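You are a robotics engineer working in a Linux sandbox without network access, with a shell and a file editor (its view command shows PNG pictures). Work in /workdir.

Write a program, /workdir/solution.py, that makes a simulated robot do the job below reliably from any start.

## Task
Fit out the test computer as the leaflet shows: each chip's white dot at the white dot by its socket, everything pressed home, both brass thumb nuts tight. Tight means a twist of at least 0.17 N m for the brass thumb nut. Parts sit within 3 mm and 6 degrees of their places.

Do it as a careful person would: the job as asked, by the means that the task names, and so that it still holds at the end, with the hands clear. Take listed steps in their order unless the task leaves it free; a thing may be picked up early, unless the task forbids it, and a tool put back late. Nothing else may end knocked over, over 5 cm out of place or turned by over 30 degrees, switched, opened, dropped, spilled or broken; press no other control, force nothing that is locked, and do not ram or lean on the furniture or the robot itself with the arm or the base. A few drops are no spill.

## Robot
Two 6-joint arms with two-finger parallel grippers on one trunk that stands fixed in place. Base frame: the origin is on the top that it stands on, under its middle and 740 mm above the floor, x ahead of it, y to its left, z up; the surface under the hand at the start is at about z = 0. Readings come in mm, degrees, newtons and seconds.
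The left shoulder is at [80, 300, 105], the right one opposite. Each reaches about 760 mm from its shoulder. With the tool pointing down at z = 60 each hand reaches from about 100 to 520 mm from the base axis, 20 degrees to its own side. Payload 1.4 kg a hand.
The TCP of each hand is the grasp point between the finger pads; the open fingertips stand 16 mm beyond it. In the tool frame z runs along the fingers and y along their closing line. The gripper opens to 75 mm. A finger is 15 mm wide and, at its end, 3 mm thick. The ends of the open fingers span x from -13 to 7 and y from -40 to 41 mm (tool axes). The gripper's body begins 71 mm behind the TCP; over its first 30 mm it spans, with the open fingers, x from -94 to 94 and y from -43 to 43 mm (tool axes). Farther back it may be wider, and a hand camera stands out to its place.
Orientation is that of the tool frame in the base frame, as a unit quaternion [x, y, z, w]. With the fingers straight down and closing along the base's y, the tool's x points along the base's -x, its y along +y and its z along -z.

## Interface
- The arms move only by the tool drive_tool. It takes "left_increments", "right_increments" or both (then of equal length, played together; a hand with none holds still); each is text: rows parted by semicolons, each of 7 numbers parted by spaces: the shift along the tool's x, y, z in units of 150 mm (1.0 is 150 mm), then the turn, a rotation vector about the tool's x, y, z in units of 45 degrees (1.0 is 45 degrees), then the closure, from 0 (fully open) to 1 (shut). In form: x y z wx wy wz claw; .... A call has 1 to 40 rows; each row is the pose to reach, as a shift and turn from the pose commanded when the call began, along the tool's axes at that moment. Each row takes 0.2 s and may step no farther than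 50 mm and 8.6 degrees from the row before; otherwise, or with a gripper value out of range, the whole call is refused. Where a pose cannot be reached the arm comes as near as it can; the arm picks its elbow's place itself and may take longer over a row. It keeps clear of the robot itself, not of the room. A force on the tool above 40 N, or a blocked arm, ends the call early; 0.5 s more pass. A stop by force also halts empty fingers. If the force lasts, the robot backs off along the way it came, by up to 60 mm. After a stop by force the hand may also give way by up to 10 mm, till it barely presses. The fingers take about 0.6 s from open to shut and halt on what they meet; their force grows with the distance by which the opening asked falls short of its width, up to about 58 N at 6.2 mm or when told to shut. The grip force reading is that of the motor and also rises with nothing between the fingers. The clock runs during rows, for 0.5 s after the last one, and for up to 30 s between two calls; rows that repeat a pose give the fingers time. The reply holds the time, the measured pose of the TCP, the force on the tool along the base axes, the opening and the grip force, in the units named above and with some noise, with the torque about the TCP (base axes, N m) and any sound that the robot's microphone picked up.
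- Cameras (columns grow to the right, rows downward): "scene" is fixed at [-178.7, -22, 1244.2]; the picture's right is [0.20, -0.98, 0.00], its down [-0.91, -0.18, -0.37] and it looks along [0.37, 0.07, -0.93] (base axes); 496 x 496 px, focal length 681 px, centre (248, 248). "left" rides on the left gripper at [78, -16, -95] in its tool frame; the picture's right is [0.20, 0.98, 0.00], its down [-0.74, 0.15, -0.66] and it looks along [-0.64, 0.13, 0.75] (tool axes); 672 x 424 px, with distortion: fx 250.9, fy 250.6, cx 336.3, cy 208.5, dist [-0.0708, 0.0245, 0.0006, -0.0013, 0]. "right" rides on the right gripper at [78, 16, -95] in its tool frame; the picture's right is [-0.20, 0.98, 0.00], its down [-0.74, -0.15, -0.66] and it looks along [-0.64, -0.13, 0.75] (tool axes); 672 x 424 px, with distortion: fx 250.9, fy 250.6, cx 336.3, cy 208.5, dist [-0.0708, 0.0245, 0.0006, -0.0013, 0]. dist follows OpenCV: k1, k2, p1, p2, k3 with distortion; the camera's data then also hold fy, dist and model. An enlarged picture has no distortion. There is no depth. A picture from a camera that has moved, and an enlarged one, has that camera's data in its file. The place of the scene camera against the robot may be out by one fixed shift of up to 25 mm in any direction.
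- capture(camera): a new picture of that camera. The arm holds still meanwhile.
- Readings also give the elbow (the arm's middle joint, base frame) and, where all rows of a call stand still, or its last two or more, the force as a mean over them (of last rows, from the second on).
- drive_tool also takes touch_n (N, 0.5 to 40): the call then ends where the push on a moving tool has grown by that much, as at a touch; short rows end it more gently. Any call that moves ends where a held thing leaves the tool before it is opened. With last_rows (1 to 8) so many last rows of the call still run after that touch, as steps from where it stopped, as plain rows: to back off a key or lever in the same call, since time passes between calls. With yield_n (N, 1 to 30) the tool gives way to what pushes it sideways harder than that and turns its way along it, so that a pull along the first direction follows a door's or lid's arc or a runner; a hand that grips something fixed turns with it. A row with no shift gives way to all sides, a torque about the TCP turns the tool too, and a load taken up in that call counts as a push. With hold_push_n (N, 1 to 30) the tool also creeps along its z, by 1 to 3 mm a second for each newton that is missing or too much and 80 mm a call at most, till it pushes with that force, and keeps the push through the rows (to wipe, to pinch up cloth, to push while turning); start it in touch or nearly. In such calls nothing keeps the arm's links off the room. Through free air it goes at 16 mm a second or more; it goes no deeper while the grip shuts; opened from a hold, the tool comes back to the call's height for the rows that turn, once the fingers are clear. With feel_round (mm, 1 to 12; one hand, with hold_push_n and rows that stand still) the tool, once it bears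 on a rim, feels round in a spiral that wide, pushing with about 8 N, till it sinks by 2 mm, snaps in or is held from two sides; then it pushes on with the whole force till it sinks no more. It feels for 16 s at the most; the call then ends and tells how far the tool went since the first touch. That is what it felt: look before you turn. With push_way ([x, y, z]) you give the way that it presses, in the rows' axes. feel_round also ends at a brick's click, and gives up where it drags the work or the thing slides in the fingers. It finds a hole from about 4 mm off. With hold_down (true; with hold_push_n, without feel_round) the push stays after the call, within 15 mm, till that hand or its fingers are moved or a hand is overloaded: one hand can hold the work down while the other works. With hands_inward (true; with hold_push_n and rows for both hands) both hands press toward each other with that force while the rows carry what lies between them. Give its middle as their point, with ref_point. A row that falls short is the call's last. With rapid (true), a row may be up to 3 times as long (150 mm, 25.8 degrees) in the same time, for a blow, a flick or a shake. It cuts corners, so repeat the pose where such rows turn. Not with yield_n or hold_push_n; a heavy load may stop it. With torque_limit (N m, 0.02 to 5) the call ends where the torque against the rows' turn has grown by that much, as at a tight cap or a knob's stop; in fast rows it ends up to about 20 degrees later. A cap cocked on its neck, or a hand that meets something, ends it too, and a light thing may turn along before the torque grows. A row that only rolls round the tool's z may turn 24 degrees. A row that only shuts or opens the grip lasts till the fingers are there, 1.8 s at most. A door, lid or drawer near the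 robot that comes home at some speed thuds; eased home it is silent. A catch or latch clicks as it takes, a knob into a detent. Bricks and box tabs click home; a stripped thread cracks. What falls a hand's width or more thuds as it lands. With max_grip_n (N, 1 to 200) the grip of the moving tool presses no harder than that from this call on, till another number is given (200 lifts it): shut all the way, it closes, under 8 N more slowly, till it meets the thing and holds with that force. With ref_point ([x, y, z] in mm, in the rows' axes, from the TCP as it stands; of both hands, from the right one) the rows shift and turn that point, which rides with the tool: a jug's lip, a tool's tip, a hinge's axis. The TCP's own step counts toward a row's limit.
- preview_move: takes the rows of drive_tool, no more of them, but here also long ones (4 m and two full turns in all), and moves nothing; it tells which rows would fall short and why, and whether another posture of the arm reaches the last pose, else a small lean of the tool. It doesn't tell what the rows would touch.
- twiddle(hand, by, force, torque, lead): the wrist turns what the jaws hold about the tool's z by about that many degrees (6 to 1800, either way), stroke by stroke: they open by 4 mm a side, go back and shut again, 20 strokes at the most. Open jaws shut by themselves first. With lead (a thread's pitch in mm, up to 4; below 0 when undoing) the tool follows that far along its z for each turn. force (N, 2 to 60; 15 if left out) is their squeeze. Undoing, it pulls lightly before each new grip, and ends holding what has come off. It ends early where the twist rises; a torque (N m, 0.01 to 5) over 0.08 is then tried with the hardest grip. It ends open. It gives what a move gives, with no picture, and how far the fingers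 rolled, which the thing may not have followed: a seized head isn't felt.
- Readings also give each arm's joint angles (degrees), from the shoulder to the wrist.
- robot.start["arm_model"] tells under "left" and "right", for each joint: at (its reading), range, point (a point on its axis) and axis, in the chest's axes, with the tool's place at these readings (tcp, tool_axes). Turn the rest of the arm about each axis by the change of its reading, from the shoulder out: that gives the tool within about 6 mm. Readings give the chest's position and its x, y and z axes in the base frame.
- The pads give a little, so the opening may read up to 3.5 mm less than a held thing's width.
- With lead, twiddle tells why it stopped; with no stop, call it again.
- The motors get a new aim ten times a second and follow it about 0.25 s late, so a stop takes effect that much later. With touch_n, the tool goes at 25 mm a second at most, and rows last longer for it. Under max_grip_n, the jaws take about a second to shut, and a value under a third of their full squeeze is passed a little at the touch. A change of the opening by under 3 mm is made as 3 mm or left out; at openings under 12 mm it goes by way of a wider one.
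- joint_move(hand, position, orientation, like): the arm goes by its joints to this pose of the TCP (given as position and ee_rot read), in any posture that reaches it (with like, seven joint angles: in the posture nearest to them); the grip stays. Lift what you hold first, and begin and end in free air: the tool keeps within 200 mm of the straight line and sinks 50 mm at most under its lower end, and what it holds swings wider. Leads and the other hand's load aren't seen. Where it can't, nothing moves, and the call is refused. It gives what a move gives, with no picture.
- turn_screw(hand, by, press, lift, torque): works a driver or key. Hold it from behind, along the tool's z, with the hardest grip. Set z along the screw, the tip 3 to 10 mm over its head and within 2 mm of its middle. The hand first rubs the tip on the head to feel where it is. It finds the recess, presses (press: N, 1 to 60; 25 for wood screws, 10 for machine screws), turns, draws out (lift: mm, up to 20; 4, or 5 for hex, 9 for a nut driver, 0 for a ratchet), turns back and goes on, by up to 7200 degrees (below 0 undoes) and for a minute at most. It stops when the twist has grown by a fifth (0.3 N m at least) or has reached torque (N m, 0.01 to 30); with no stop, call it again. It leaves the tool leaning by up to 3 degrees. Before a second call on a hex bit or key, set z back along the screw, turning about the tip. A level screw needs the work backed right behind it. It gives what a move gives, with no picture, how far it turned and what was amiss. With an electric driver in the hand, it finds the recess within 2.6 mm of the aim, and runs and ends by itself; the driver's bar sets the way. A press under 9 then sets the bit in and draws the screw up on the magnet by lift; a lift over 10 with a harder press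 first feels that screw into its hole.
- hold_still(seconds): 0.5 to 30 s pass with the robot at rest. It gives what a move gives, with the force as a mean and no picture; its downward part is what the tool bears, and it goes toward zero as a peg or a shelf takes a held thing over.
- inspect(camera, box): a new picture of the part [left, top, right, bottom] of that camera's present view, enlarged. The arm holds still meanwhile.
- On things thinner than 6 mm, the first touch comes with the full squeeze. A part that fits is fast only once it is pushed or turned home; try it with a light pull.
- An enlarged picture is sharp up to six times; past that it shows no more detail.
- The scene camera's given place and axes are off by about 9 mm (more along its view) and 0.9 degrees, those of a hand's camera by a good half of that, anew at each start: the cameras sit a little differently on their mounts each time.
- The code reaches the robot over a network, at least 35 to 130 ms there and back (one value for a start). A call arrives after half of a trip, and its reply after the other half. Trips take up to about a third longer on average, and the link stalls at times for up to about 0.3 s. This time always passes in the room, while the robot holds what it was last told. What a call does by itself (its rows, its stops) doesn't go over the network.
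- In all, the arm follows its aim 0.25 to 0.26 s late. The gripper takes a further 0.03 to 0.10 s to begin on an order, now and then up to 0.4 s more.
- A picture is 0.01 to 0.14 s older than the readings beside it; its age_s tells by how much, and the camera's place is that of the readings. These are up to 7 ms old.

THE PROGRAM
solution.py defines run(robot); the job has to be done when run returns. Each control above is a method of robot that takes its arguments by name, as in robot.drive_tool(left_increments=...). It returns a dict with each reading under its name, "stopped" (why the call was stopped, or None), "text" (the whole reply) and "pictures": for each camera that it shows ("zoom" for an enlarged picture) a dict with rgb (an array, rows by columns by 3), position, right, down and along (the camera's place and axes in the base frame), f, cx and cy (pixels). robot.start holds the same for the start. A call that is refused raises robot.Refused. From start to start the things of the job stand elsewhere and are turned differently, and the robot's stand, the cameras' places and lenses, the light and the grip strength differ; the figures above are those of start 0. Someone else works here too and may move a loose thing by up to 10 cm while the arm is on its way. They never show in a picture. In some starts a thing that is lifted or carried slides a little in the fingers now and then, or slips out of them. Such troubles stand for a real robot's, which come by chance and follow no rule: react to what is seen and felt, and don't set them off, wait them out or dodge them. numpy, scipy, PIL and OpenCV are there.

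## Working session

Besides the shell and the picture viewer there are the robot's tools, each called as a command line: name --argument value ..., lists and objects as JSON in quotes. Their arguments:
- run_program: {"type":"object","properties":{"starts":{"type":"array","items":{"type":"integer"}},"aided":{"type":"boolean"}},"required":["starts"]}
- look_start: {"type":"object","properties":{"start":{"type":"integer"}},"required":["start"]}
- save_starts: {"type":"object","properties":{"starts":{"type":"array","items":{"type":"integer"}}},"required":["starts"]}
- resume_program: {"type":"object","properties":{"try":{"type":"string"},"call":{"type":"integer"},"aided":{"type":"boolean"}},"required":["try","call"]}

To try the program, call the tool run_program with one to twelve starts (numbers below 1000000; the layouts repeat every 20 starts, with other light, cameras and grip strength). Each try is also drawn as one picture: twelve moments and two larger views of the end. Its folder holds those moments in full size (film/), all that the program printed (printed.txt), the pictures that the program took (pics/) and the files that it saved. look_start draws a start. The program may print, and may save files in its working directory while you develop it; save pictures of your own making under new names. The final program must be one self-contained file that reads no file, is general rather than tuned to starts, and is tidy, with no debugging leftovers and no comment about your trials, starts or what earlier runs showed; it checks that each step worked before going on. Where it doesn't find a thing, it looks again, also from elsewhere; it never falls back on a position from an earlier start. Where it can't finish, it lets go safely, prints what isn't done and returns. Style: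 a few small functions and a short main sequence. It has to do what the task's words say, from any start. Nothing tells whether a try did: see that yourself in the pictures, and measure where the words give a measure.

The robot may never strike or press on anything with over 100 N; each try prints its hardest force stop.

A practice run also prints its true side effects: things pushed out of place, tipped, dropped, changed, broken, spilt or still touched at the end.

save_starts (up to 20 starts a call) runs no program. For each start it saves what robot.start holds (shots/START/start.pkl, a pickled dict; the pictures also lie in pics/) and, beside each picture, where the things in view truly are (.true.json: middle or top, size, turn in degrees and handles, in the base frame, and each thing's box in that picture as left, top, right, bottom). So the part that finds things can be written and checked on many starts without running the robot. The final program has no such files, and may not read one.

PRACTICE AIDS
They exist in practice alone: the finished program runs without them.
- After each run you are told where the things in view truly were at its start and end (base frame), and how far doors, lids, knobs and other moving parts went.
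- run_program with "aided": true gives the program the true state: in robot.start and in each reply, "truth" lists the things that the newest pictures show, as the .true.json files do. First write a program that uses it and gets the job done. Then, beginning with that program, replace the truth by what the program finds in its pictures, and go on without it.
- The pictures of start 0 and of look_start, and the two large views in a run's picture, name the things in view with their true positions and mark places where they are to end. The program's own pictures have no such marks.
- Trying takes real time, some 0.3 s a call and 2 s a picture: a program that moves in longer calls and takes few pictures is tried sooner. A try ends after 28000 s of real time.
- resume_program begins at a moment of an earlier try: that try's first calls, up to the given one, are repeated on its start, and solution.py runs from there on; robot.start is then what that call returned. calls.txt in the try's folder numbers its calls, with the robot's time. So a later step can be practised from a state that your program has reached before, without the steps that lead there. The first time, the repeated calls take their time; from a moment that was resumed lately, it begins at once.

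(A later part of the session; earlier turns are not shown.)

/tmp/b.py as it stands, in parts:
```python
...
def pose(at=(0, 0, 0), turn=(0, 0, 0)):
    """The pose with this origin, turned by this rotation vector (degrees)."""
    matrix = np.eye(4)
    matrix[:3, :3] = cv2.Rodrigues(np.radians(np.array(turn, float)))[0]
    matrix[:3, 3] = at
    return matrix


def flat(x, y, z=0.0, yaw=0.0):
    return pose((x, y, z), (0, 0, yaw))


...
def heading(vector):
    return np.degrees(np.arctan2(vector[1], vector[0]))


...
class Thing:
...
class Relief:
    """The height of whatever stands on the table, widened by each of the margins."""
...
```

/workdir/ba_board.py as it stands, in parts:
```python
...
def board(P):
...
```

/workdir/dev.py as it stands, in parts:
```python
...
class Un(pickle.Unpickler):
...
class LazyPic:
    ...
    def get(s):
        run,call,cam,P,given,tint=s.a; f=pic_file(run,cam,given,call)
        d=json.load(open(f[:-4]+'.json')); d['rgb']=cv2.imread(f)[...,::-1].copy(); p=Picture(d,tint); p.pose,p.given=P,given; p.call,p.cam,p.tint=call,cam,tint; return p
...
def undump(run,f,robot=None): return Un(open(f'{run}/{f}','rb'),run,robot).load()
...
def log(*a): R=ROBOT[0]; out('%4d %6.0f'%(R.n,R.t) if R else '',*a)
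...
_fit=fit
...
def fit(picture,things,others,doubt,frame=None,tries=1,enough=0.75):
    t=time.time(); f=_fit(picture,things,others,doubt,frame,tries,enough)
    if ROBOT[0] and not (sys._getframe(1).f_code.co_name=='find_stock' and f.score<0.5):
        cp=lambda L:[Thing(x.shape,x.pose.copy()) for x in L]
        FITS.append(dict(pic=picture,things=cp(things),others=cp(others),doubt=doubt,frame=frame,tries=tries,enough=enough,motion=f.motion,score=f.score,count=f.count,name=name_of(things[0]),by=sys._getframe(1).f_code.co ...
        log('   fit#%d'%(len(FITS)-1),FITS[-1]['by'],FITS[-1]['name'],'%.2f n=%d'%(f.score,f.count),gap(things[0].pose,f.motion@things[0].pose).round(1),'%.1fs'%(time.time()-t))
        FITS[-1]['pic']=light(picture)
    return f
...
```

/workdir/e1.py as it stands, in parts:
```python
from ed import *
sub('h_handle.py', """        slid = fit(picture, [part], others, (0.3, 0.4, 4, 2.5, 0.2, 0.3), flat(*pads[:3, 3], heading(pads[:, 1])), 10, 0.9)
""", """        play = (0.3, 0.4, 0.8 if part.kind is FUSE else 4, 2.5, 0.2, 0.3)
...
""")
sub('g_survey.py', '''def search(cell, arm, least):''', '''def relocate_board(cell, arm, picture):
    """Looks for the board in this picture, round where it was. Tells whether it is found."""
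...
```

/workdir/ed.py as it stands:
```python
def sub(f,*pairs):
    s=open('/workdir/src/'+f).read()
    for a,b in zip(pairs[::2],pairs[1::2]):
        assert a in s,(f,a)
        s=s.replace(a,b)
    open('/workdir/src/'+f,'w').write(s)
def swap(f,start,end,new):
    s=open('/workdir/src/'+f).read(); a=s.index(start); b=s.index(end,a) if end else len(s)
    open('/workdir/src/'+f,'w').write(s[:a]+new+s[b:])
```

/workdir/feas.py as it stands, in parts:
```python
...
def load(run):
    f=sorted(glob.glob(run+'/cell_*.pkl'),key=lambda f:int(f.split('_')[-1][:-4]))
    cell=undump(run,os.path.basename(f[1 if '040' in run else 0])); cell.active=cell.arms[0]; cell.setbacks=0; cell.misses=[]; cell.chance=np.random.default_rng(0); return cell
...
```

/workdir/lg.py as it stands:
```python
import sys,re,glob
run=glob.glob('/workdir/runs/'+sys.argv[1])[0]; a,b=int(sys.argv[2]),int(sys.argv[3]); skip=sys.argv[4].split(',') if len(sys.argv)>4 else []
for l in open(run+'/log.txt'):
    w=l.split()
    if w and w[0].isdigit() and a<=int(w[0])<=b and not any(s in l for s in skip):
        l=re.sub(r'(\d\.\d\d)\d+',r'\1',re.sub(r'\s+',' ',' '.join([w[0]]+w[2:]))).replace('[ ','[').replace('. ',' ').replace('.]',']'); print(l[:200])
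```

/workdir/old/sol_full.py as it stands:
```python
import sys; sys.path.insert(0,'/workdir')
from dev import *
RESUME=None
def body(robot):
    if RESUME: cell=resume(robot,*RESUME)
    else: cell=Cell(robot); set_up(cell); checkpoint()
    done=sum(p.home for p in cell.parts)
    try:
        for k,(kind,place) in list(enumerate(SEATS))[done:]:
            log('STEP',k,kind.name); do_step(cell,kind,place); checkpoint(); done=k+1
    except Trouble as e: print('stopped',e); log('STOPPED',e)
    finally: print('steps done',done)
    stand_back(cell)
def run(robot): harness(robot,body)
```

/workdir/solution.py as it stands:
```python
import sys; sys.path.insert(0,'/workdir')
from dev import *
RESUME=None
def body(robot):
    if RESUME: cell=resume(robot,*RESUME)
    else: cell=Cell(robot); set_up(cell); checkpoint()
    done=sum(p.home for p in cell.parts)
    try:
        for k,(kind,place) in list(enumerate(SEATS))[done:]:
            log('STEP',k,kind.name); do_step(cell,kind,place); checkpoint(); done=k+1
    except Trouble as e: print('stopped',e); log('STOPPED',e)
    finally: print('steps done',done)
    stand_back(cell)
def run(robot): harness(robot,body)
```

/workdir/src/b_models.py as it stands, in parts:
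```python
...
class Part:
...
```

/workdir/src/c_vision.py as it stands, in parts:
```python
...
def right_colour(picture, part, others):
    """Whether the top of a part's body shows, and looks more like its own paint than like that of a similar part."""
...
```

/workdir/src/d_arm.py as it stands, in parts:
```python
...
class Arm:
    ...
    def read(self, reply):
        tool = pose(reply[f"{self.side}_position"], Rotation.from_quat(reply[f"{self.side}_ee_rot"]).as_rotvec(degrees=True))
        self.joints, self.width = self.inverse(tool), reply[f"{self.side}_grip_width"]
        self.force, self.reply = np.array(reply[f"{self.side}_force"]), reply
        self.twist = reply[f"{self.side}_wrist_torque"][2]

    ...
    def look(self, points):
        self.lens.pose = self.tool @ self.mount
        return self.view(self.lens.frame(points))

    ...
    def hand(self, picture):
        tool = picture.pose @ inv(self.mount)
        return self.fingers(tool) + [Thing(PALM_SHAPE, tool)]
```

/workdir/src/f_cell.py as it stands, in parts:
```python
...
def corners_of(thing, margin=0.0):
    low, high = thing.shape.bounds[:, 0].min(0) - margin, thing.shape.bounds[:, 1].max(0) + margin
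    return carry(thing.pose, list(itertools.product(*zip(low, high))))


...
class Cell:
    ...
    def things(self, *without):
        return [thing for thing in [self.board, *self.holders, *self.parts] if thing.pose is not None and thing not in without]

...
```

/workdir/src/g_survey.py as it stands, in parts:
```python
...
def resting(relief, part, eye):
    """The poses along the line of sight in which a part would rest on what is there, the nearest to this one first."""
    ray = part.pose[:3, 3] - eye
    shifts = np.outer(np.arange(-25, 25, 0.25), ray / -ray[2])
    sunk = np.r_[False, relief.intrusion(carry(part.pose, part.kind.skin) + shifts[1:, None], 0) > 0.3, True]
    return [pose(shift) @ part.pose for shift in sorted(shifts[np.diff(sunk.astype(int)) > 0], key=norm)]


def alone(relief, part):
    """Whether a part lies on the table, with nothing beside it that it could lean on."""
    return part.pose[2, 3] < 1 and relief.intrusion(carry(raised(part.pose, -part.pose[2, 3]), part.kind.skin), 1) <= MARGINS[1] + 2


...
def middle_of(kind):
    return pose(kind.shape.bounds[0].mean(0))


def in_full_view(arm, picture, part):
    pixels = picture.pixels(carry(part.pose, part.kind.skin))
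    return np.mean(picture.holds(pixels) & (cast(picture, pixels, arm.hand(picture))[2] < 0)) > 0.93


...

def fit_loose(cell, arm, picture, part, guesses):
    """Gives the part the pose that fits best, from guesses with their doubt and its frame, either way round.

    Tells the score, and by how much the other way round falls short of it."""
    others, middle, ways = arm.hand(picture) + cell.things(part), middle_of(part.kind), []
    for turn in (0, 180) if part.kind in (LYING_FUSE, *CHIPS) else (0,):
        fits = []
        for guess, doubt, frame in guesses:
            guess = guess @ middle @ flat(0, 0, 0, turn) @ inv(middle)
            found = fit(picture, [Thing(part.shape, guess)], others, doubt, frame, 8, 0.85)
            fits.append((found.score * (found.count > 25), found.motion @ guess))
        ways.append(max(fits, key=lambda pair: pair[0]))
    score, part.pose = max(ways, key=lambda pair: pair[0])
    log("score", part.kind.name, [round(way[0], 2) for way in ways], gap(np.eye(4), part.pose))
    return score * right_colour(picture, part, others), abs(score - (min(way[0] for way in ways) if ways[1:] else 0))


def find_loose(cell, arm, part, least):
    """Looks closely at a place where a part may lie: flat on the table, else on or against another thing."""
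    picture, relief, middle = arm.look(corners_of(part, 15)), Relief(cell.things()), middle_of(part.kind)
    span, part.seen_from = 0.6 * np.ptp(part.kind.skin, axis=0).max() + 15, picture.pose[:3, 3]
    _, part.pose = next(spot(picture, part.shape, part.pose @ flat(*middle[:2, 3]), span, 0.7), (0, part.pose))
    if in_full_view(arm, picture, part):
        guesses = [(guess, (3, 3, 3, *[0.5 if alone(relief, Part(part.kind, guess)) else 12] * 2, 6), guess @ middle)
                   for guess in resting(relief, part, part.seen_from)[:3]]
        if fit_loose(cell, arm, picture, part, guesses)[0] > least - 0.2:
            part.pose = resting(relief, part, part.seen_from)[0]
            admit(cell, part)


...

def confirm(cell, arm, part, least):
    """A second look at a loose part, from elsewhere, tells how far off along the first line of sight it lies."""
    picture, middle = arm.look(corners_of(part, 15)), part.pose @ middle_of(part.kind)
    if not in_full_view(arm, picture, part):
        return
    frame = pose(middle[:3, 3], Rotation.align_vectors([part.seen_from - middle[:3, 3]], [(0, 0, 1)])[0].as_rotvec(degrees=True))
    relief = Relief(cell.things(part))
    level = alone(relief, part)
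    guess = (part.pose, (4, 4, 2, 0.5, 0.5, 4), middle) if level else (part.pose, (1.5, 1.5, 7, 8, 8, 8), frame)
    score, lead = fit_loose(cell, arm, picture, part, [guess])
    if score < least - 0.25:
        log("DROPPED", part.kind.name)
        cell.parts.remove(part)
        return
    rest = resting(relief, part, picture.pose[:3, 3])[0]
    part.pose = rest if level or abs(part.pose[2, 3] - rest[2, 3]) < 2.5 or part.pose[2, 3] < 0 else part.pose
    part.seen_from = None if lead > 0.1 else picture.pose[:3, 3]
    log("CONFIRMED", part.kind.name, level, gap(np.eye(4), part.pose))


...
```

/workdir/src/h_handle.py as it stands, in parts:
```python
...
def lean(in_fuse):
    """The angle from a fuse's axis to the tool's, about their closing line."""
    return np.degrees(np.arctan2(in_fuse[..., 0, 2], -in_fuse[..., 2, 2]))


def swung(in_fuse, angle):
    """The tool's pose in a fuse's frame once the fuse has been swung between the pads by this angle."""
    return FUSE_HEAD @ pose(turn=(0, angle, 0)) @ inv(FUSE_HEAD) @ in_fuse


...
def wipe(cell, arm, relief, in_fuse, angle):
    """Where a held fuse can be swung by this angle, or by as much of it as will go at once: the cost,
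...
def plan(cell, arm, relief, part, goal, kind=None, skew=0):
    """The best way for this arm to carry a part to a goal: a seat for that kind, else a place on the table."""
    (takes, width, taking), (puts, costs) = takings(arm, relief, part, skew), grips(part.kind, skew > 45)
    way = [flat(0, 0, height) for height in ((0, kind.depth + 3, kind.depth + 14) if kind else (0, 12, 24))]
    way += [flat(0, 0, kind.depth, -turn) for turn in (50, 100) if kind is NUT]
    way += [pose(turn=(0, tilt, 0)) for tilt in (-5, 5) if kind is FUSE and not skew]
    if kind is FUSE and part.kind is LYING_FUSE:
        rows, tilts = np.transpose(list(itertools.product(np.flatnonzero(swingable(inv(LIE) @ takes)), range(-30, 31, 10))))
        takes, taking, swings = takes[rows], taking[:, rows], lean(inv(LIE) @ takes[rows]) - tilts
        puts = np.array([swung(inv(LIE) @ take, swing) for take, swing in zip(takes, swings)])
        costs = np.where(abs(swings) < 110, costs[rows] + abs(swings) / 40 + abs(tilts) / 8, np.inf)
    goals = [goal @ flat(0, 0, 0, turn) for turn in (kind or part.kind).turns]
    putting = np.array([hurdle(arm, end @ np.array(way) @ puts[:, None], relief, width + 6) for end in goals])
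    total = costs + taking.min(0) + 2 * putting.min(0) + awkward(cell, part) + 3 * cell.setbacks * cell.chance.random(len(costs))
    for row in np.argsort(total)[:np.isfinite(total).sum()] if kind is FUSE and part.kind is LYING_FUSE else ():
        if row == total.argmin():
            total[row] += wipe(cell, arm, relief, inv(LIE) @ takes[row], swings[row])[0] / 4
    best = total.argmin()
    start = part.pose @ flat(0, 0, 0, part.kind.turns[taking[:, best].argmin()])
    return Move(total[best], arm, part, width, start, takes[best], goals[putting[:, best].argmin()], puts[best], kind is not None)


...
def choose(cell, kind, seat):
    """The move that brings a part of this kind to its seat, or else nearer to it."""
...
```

```bash
cd /workdir; cat > e2.py <<'EOF'
from ed import *
swap('g_survey.py','def fit_loose(','def find_loose(','''def fit_loose(cell, arm, picture, part, guesses):
    """Gives the part the pose that fits best, from guesses with their doubt and its frame, either way round.
    Where they fit nearly as well, one that lies level goes first.

    Tells the score, and by how much the other way round falls short of it."""
    others, middle, ways = arm.hand(picture) + cell.things(part), middle_of(part.kind), []
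    for turn in (0, 180) if part.kind in (LYING_FUSE, *CHIPS) else (0,):
        fits = []
        for guess, doubt, frame in guesses:
            guess = guess @ middle @ flat(0, 0, 0, turn) @ inv(middle)
            found = fit(picture, [Thing(part.shape, guess)], others, doubt, frame, 8, 0.85)
            fits.append((found.score * (found.count > 25), found.motion @ guess, 0.12 * (doubt[3] < 1)))
        ways.append(max(fits, key=lambda way: way[0] + way[2]))
    score, part.pose, _ = max(ways, key=lambda way: way[0] + way[2])
    log("score", part.kind.name, [round(way[0], 2) for way in ways], gap(np.eye(4), part.pose))
    return score * right_colour(picture, part, others), abs(ways[0][0] - (ways[1][0] if ways[1:] else 0))


''')
swap('g_survey.py','def confirm(','    if score < least - 0.25','''def confirm(cell, arm, part, least):
    """A second look at a loose part, from elsewhere, tells how far off along the first line of sight it lies."""
    picture, middle, relief = arm.look(corners_of(part, 15)), middle_of(part.kind), Relief(cell.things(part))
    if not in_full_view(arm, picture, part):
        return
    centre, level = (part.pose @ middle)[:3, 3], alone(relief, part)
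    lying = resting(relief, Part(part.kind, flat(*centre, heading(part.pose[:, 0])) @ inv(middle)), part.seen_from)[0]
    frame = pose(centre, Rotation.align_vectors([part.seen_from - centre], [(0, 0, 1)])[0].as_rotvec(degrees=True))
    guesses = [(lying, (4, 4, 2, 0.5, 0.5, 4), lying @ middle)] + [(part.pose, (1.5, 1.5, 7, 8, 8, 8), frame)] * (not level)
    score, lead = fit_loose(cell, arm, picture, part, guesses)
''')
EOF
python e2.py; cat > t91.py <<'EOF'
from dev import *
import dev
rows=[]
for run in sorted(glob.glob('/workdir/runs/075_*'))[:8]:
    for i,d in enumerate(undump(run,'fits.pkl')):
        if d['name'] in('fuse','LYING_FUSE','FUSE') and d['doubt'] is not None and d['by'] in('see_held','sight') and (d['by']=='sight' or d['tries']==4):
            f=dev._fit(d['pic'].get(),d['things'],d['others'],d['doubt'],d['frame'],d['tries'],d['enough']); P=d['things'][0].pose
            rows.append((d['by']=='sight',d['score'],f.score,d['count'],f.count,norm(gap(d['motion']@P,f.motion@P)[:3])))
R=np.array(rows)
for k in (0,1):
    r=R[R[:,0]==k]; print(k,len(r),r[:,1:5].mean(0),np.percentile(r[:,5],(50,90,100)),np.percentile(r[:,2]-r[:,1],(0,10,50,90,100)),r[:,1].min(),r[:,2].min())
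EOF
python t91.py; grep CLOCK t90.txt | sort -s -k1,1V | awk '!seen[$1 $2]++' | cut -c1-170 | head -14
```

```text
0 78 [ 0.67  0.67 94.99 94.92] [0.   0.01 0.01] [-0.02 -0.01  0.    0.    0.  ] 0.0 0.0
1 124 [  0.66   0.66 147.36 147.3 ] [0.   0.02 0.12] [-0.02 -0.    0.    0.01  0.05] 0.0 0.0
L0 066 0 94 CLOCK | old z  3.5 t 22 y  160 | 0.49 n210 z  5.8 t  0 y  158 | 0.96 n122 z  3.5 t 22 y  160 | 0.39 n208 z  5.3 t  0 y  -20 | 0.55 n150 z  2.8 t 20 y  -20
L0 070 60 107 CLOCK | old z  4.2 t 21 y  160 | 0.50 n209 z  6.1 t  0 y  159 | 0.96 n119 z  4.2 t 21 y  160 | 0.38 n209 z  5.5 t  0 y  -20 | 0.50 n123 z  3.4 t 22 y  -20
L0 072 80 100 CLOCK | old z  2.3 t 23 y  161 | 0.63 n113 z  5.7 t  0 y  159 | 0.95 n161 z  2.3 t 23 y  161 | 0.21 n156 z  5.7 t  0 y  -18 | 0.63 n161 z  1.6 t 24 y  -20
L7 066 7 81 CLOCK | old z 11.1 t  3 y  154 | 0.79 n202 z 11.6 t  0 y  153 | 0.92 n199 z 11.1 t  3 y  154 | 0.50 n203 z 12.0 t  0 y  -26 | 0.63 n204 z 11.5 t  4 y  -26
L7 069 47 82 CLOCK | old z 11.3 t  3 y  154 | 0.88 n207 z 11.6 t  0 y  154 | 0.93 n207 z 11.3 t  3 y  154 | 0.64 n208 z 12.1 t  1 y  -26 | 0.66 n208 z 11.3 t  3 y  -26
L7 072 87 124 CLOCK | old z 10.6 t  3 y  154 | 0.85 n207 z 11.2 t  0 y  154 | 0.94 n212 z 10.6 t  3 y  154 | 0.61 n208 z 11.5 t  0 y  -26 | 0.69 n212 z 10.6 t  3 y  -26
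L7 075 107 81 CLOCK | old z 11.0 t  3 y  154 | 0.91 n206 z 11.7 t  0 y  154 | 0.92 n205 z 11.0 t  3 y  154 | 0.64 n208 z 12.0 t  1 y  -27 | 0.65 n207 z 11.0 t  2 y  -26
L8 064 28 90 CLOCK | old z  7.2 t  1 y  104 | 0.95 n181 z  6.8 t  0 y  104 | 0.97 n204 z  7.2 t  1 y  104 | 0.67 n201 z  7.2 t  0 y  -76 | 0.68 n204 z  6.8 t  2 y  -76
L8 066 28 86 CLOCK | old z 10.1 t  2 y  104 | 0.93 n197 z  6.6 t  0 y  104 | 0.90 n196 z 10.1 t  2 y  104 | 0.62 n197 z  7.6 t  0 y  -75 | 0.63 n196 z 10.1 t  1 y  -76
L8 069 48 92 CLOCK | old z  6.9 t  2 y  104 | 0.95 n184 z  6.5 t  0 y  104 | 0.95 n204 z  6.9 t  2 y  104 | 0.67 n200 z  7.1 t  1 y  -76 | 0.67 n206 z  6.7 t  2 y  -76
L8 072 88 86 CLOCK | old z  7.6 t  2 y  104 | 0.96 n180 z  6.5 t  0 y  104 | 0.96 n183 z  7.6 t  2 y  104 | 0.63 n183 z  7.4 t  1 y  -76 | 0.66 n205 z  6.6 t  3 y  -76
L8 075 108 81 CLOCK | old z  7.5 t  2 y  105 | 0.92 n119 z  4.9 t  0 y  104 | 0.90 n118 z  7.5 t  2 y  105 | 0.40 n118 z  4.8 t  0 y  -76 | 0.40 n116 z  5.0 t  2 y  -75
L12 075 112 101 CLOCK | old z 11.6 t  0 y  -90 | 0.97 n196 z 11.7 t  0 y  -90 | 0.97 n196 z 11.6 t  0 y  -90 | 0.66 n196 z 11.5 t  0 y   90 | 0.67 n199 z 11.5 t  1 y   90
L14 064 14 92 CLOCK | old z  6.8 t  0 y  102 | 0.92 n180 z  6.6 t  0 y  102 | 0.93 n176 z  6.8 t  0 y  102 | 0.63 n202 z  6.7 t  1 y  -78 | 0.64 n204 z  6.6 t  1 y  -78
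```

```bash
cd /workdir; for r in 075_start105 072_start85; do grep -nE "MOVE fuse|stood|TROUBLE|room|STEP [567] " runs/$r/log.txt | cut -c1-170 | head -16; echo; done; grep -c "no room to stand" runs/0{64,66,69,70,72,75}_*/log.txt | grep -v ":0"
```

```text
372: 283    530 STEP 5 fuse
373: 283    530 room 15
374: 283    530 MOVE fuse left True grip 9.467148702989032 [  99.58   91.36   -0.31   -0.43   -0.32 -121.56] [147.62 -41.6 ] tilt -10.000000000000002 [-0.02  0.   17.27]
387: 298    556 stood -98.22631533695953 20.0 [([305.0, 68.0, 187.0], [183.0, 191.0], -131.0, 95)]
416: 318    597 stood -40.89818662678888 20.0 [([299.0, 65.0, 156.0], [146.0, 165.0], -131.0, 31)]
444: 337    633 stood 0.816901021402419 20.0 [([325.0, 86.0, 176.0], [166.0, 185.0], -126.0, 2)]
492: 368    689 STEP 6 fuse
493: 368    689 MOVE fuse left False grip 10.587005392656774 [510.59 196.26  -0.04   0.78  -0.79 173.01] [-385.96 -237.91] tilt -29.999999999999996 [ 8.24 -0.   17.66]
505: 393    743 MOVE fuse right True grip 4.061432413673568 [124.63 -41.65   0.     0.     0.    60.  ] [120.97  49.44] tilt -1.4033418597069752e-14 [ 1.   0.  16.3]
520: 422    795 stood -88.42344020460472 -6.2639642153283596e-15 [([325.0, -66.0, 177.0], [172.0, 181.0], -48.0, 101)]
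548: 441    835 stood -33.612470062454896 -6.2639642153283596e-15 [([308.0, -61.0, 156.0], [147.0, 165.0], -43.0, 40)]
549: 441    835 TROUBLE Trouble('there is no room to stand the fuse up')
572: 462    873 MOVE fuse right True grip 5.090126350577709 [158.23 -50.56  -0.24   0.3   -0.45  60.29] [87.37 58.35] tilt -1.4033418597069752e-14 [ 1.   0.  16.3]
585: 479    904 stood -91.66792121117881 -6.2639642153283596e-15 [([339.0, -54.0, 213.0], [207.0, 219.0], -45.0, 111)]
610: 496    940 stood -35.12503610072603 -6.2639642153283596e-15 [([309.0, -52.0, 186.0], [178.0, 194.0], -42.0, 52)]
611: 496    940 TROUBLE Trouble('there is no room to stand the fuse up')

218: 136    278 TROUBLE Trouble('the processor is not home')
426: 324    635 STEP 5 fuse
427: 324    635 room 15
428: 324    635 MOVE fuse left True grip 9.150744690306084 [  98.93   90.85   -0.06   -0.42   -0.   -121.74] [147.96 -41.64] tilt -10.000000000000002 [-0.02  0.   17.27]
441: 341    665 stood -97.85288077175899 20.0 [([298.0, 56.0, 183.0], [179.0, 187.0], -133.0, 95)]
469: 360    701 stood -40.596332213150006 20.0 [([296.0, 63.0, 190.0], [181.0, 200.0], -132.0, 36)]
496: 379    738 stood -3.2239562609623214 20.0 [([306.0, 77.0, 162.0], [152.0, 172.0], -133.0, 4)]
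530: 402    780 STEP 6 fuse
531: 402    780 MOVE fuse left False grip 10.584089597671802 [509.53 195.86  -0.16   0.14   0.11 172.32] [-384.98 -238.34] tilt -29.999999999999996 [ 8.24 -0.   17.66]
543: 423    826 MOVE fuse right True grip 4.066904894212184 [124.55 -42.48   0.     0.     0.    60.  ] [120.85  49.72] tilt -1.4033418597069752e-14 [ 1.   0.  16.3]
558: 445    865 stood -91.32294771497945 -6.2639642153283596e-15 [([302.0, -52.0, 164.0], [160.0, 168.0], -46.0, 98)]
586: 464    905 stood -33.17829985804824 -6.2639642153283596e-15 [([308.0, -33.0, 156.0], [147.0, 165.0], -46.0, 43)]
587: 464    905 TROUBLE Trouble('there is no room to stand the fuse up')
606: 479    940 MOVE fuse left True grip 4.829615245999176 [153.56 -59.02  -0.14   0.17  -0.    61.65] [91.83 66.27] tilt -1.4033418597069752e-14 [-1.   0.  16.3]
619: 495    967 stood -88.79646057147873 5.1958030524224246e-15 [([305.0, 62.0, 192.0], [186.0, 198.0], 47.0, 71)]
650: 515    998 stood -34.18764239866237 5.1958030524224246e-15 [([314.0, 76.0, 166.0], [156.0, 176.0], 51.0, 17)]

runs/069_start45/log.txt:1
runs/072_start85/log.txt:1
runs/075_start105/log.txt:2
```

```bash
cd /workdir; cat > t92.py <<'EOF'
from dev import *
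import dev
def test(run,n,k):
    run=glob.glob('/workdir/runs/'+run)[0]
    class R: pass
    cell=Un(open(f'{run}/cell_{n}.pkl','rb'),run,None).load()
    kind,place=SEATS[k]; t=time.time()
    for _ in range(3):
        m=choose(cell,kind,cell.board.pose@place)
        print(' ',os.path.basename(run),k,m.arm.side,m.direct,m.width>0,'%.1f'%m.cost,m.start[:3,3].round(),m.goal[:3,3].round(),'lean %.0f'%lean(m.hold) if m.direct else '','%.1fs'%(time.time()-t))
        if m.direct: break
        m.part.pose=m.goal
def cps(run):
    L=open(glob.glob('/workdir/runs/'+run)[0]+'/log.txt').read().split('\n'); return {int(l.split()[3]):int(l.split()[0]) for l in L if ' STEP ' in l}
for run in sys.argv[1:]:
    C=cps(run)
    for k in (5,6): test(run,C[k],k)
EOF
python t92.py 075_start105 075_start104 075_start109; cat > e3.py <<'EOF'
from ed import *
sub('h_handle.py',"""            total[row] += wipe(cell, arm, relief, inv(LIE) @ takes[row], swings[row])[0] / 4
""","""            total[row] += sum(wipe(cell, arm, relief, swung(inv(LIE) @ takes[row], done), swings[row] - done)[0]
                              for done in (0, 0.6 * swings[row])) / 8
""")
EOF
python e3.py; echo; python t92.py 075_start105 075_start104 075_start109
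```

```text
  075_start105 5 left True True 9.5 [100.  91.  -0.] [247.  50.  16.] lean 20 0.5s
  075_start105 6 left False True 10.6 [511. 196.  -0.] [125. -42.   0.]  1.3s
  075_start105 6 right True True 4.1 [125. -42.   0.] [246.   8.  16.] lean -0 1.5s
  075_start104 5 left False True 8.9 [474. 247.  -0.] [118. -43.   0.]  2.6s
  075_start104 5 right True True 5.3 [118. -43.   0.] [237.  52.  16.] lean -0 3.0s
  075_start104 6 left False True 8.2 [148. 245.  -0.] [118. -43.   0.]  1.5s
  075_start104 6 left True True 4.1 [118. -43.   0.] [237.  10.  16.] lean -0 1.7s
  075_start109 5 left False False 5.7 [365. 164.  -1.] [435. 164.  -1.]  2.7s
  075_start109 5 left False False 7.9 [154. 313.  -0.] [189. 253.  -0.]  5.8s
  075_start109 5 left True True 7.9 [189. 253.  -0.] [242.  45.  16.] lean -20 6.1s
  075_start109 6 left False True 11.0 [431. 146.  -0.] [119. -44.   0.]  1.4s
  075_start109 6 right True True 4.0 [119. -44.   0.] [240.   3.  16.] lean -0 1.7s

  075_start105 5 left True True 9.4 [100.  91.  -0.] [247.  50.  16.] lean 20 0.5s
  075_start105 6 left False True 10.6 [511. 196.  -0.] [125. -42.   0.]  1.3s
  075_start105 6 left True True 4.2 [125. -42.   0.] [246.   8.  16.] lean 0 1.6s
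  075_start104 5 left False True 8.9 [474. 247.  -0.] [118. -43.   0.]  2.7s
  075_start104 5 left True True 5.6 [118. -43.   0.] [237.  52.  16.] lean -20 3.2s
  075_start104 6 left False True 8.2 [148. 245.  -0.] [118. -43.   0.]  1.6s
  075_start104 6 left True True 4.1 [118. -43.   0.] [237.  10.  16.] lean -0 1.9s
  075_start109 5 left False False 5.7 [365. 164.  -1.] [435. 164.  -1.]  2.7s
  075_start109 5 left False False 7.9 [154. 313.  -0.] [189. 253.  -0.]  5.8s
  075_start109 5 left True True 7.9 [189. 253.  -0.] [242.  45.  16.] lean -20 6.1s
  075_start109 6 left False True 11.1 [431. 146.  -0.] [119. -44.   0.]  1.4s
  075_start109 6 left True True 4.2 [119. -44.   0.] [240.   3.  16.] lean 0 1.8s
```

```bash
cd /workdir; python lg.py 075_start104 106 150 held 2>/dev/null | cut -c1-190 | head -50
```

```text
107 fit#102 sight BOARD 0.74 n=560 [-0.9 -0.1 -1.4 0.1 0.1 -0.1] 0.5s
107 miss [1.09 -2.38 -11.76 0.34 0.43 0.22] in hand [-0.22 0.09 -0.04 -0.07 -0.24 -0.29]
112 fit#105 sight BOARD 0.75 n=586 [0.2 0.6 -0.1 0 -0 0.2] 0.4s
112 miss [-0.3 1.34 -0.74 0.44 0.32 0.35] in hand [-0.19 0.09 -0.04 -0.08 -0.59 -0.31]
115 fit#108 sight BOARD 0.75 n=546 [-1 -1 0.2 -0.1 0 -0.2] 0.3s
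115 miss [-1.04 -0.56 -0.71 0.04 -0.41 -0.27] in hand [-0.23 0.08 -0.03 -0.03 -0.02 -0.32]
118 fit#111 sight BOARD 0.73 n=520 [0.2 0.3 -0 0.1 -0 -0 ] 0.5s
118 miss [0.34 0.29 0.49 -0.01 -0.07 -0.12] in hand [-0.19 0.08 -0.04 -0.04 0.06 -0.19]
130 fit#114 sight BOARD 0.68 n=1177 [0.7 -0.4 0.2 -0.2 -0.1 -0 ] 0.8s
132 fit#115 sight BOARD 0.72 n=692 [0.6 0.3 -1.7 0.1 0.1 0.3] 0.5s
132 fit#116 seated 0
132 seen at seat 0.81 3.39 1.43 [0.02 -1.17 1.89 -3.42 -0.55 1.06]
134 fit#117 sight BOARD 0.74 n=638 [0.3 1.9 -1.9 0.2 0.2 0.1] 0.2s
134 fit#118 seated 0
134 seen at seat 0.77 3.38 1.42 [0.04 -1.17 1.88 -3.41 -0.43 1.05]
137 fit#119 sight BOARD 0.66 n=1109 [-1.1 -0.7 -1.5 0 -0 -0.1] 0.4s
144 fit#120 sight BOARD 0.67 n=1151 [0.6 0.4 0.3 0 -0 0.2] 0.3s
146 fit#121 sight BOARD 0.74 n=706 [0.5 0.5 -1.5 0 0 0.2] 0.5s
146 fit#122 seated 1
146 seen at seat 0.80 0.23 0.32 [-0.19 0.25 0.02 0.47 -0.11 -0.04]
146 CHECKPOINT
146 STEP 1 video chip
146 MOVE video chip left True grip 0.90 [328.38 278.64 11.47 0 0.03 79.43] [-53.25 -236.52] tilt -1.40e-14 [1 0 19.4]
149 fit#123 sight TRAY 0.98 n=364 [0.1 0.5 -1.6 -0 0.2 -0.1] 0.1s
149 fit#124 see_part video chip 0.96 n=73 [0.3 -0.4 -0 -0.1 0 -0.7] 0.1s
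```

```bash
cd /workdir; cp old/sol_full.py solution.py; python -c "import solution" && echo ok
```

```text
ok
```

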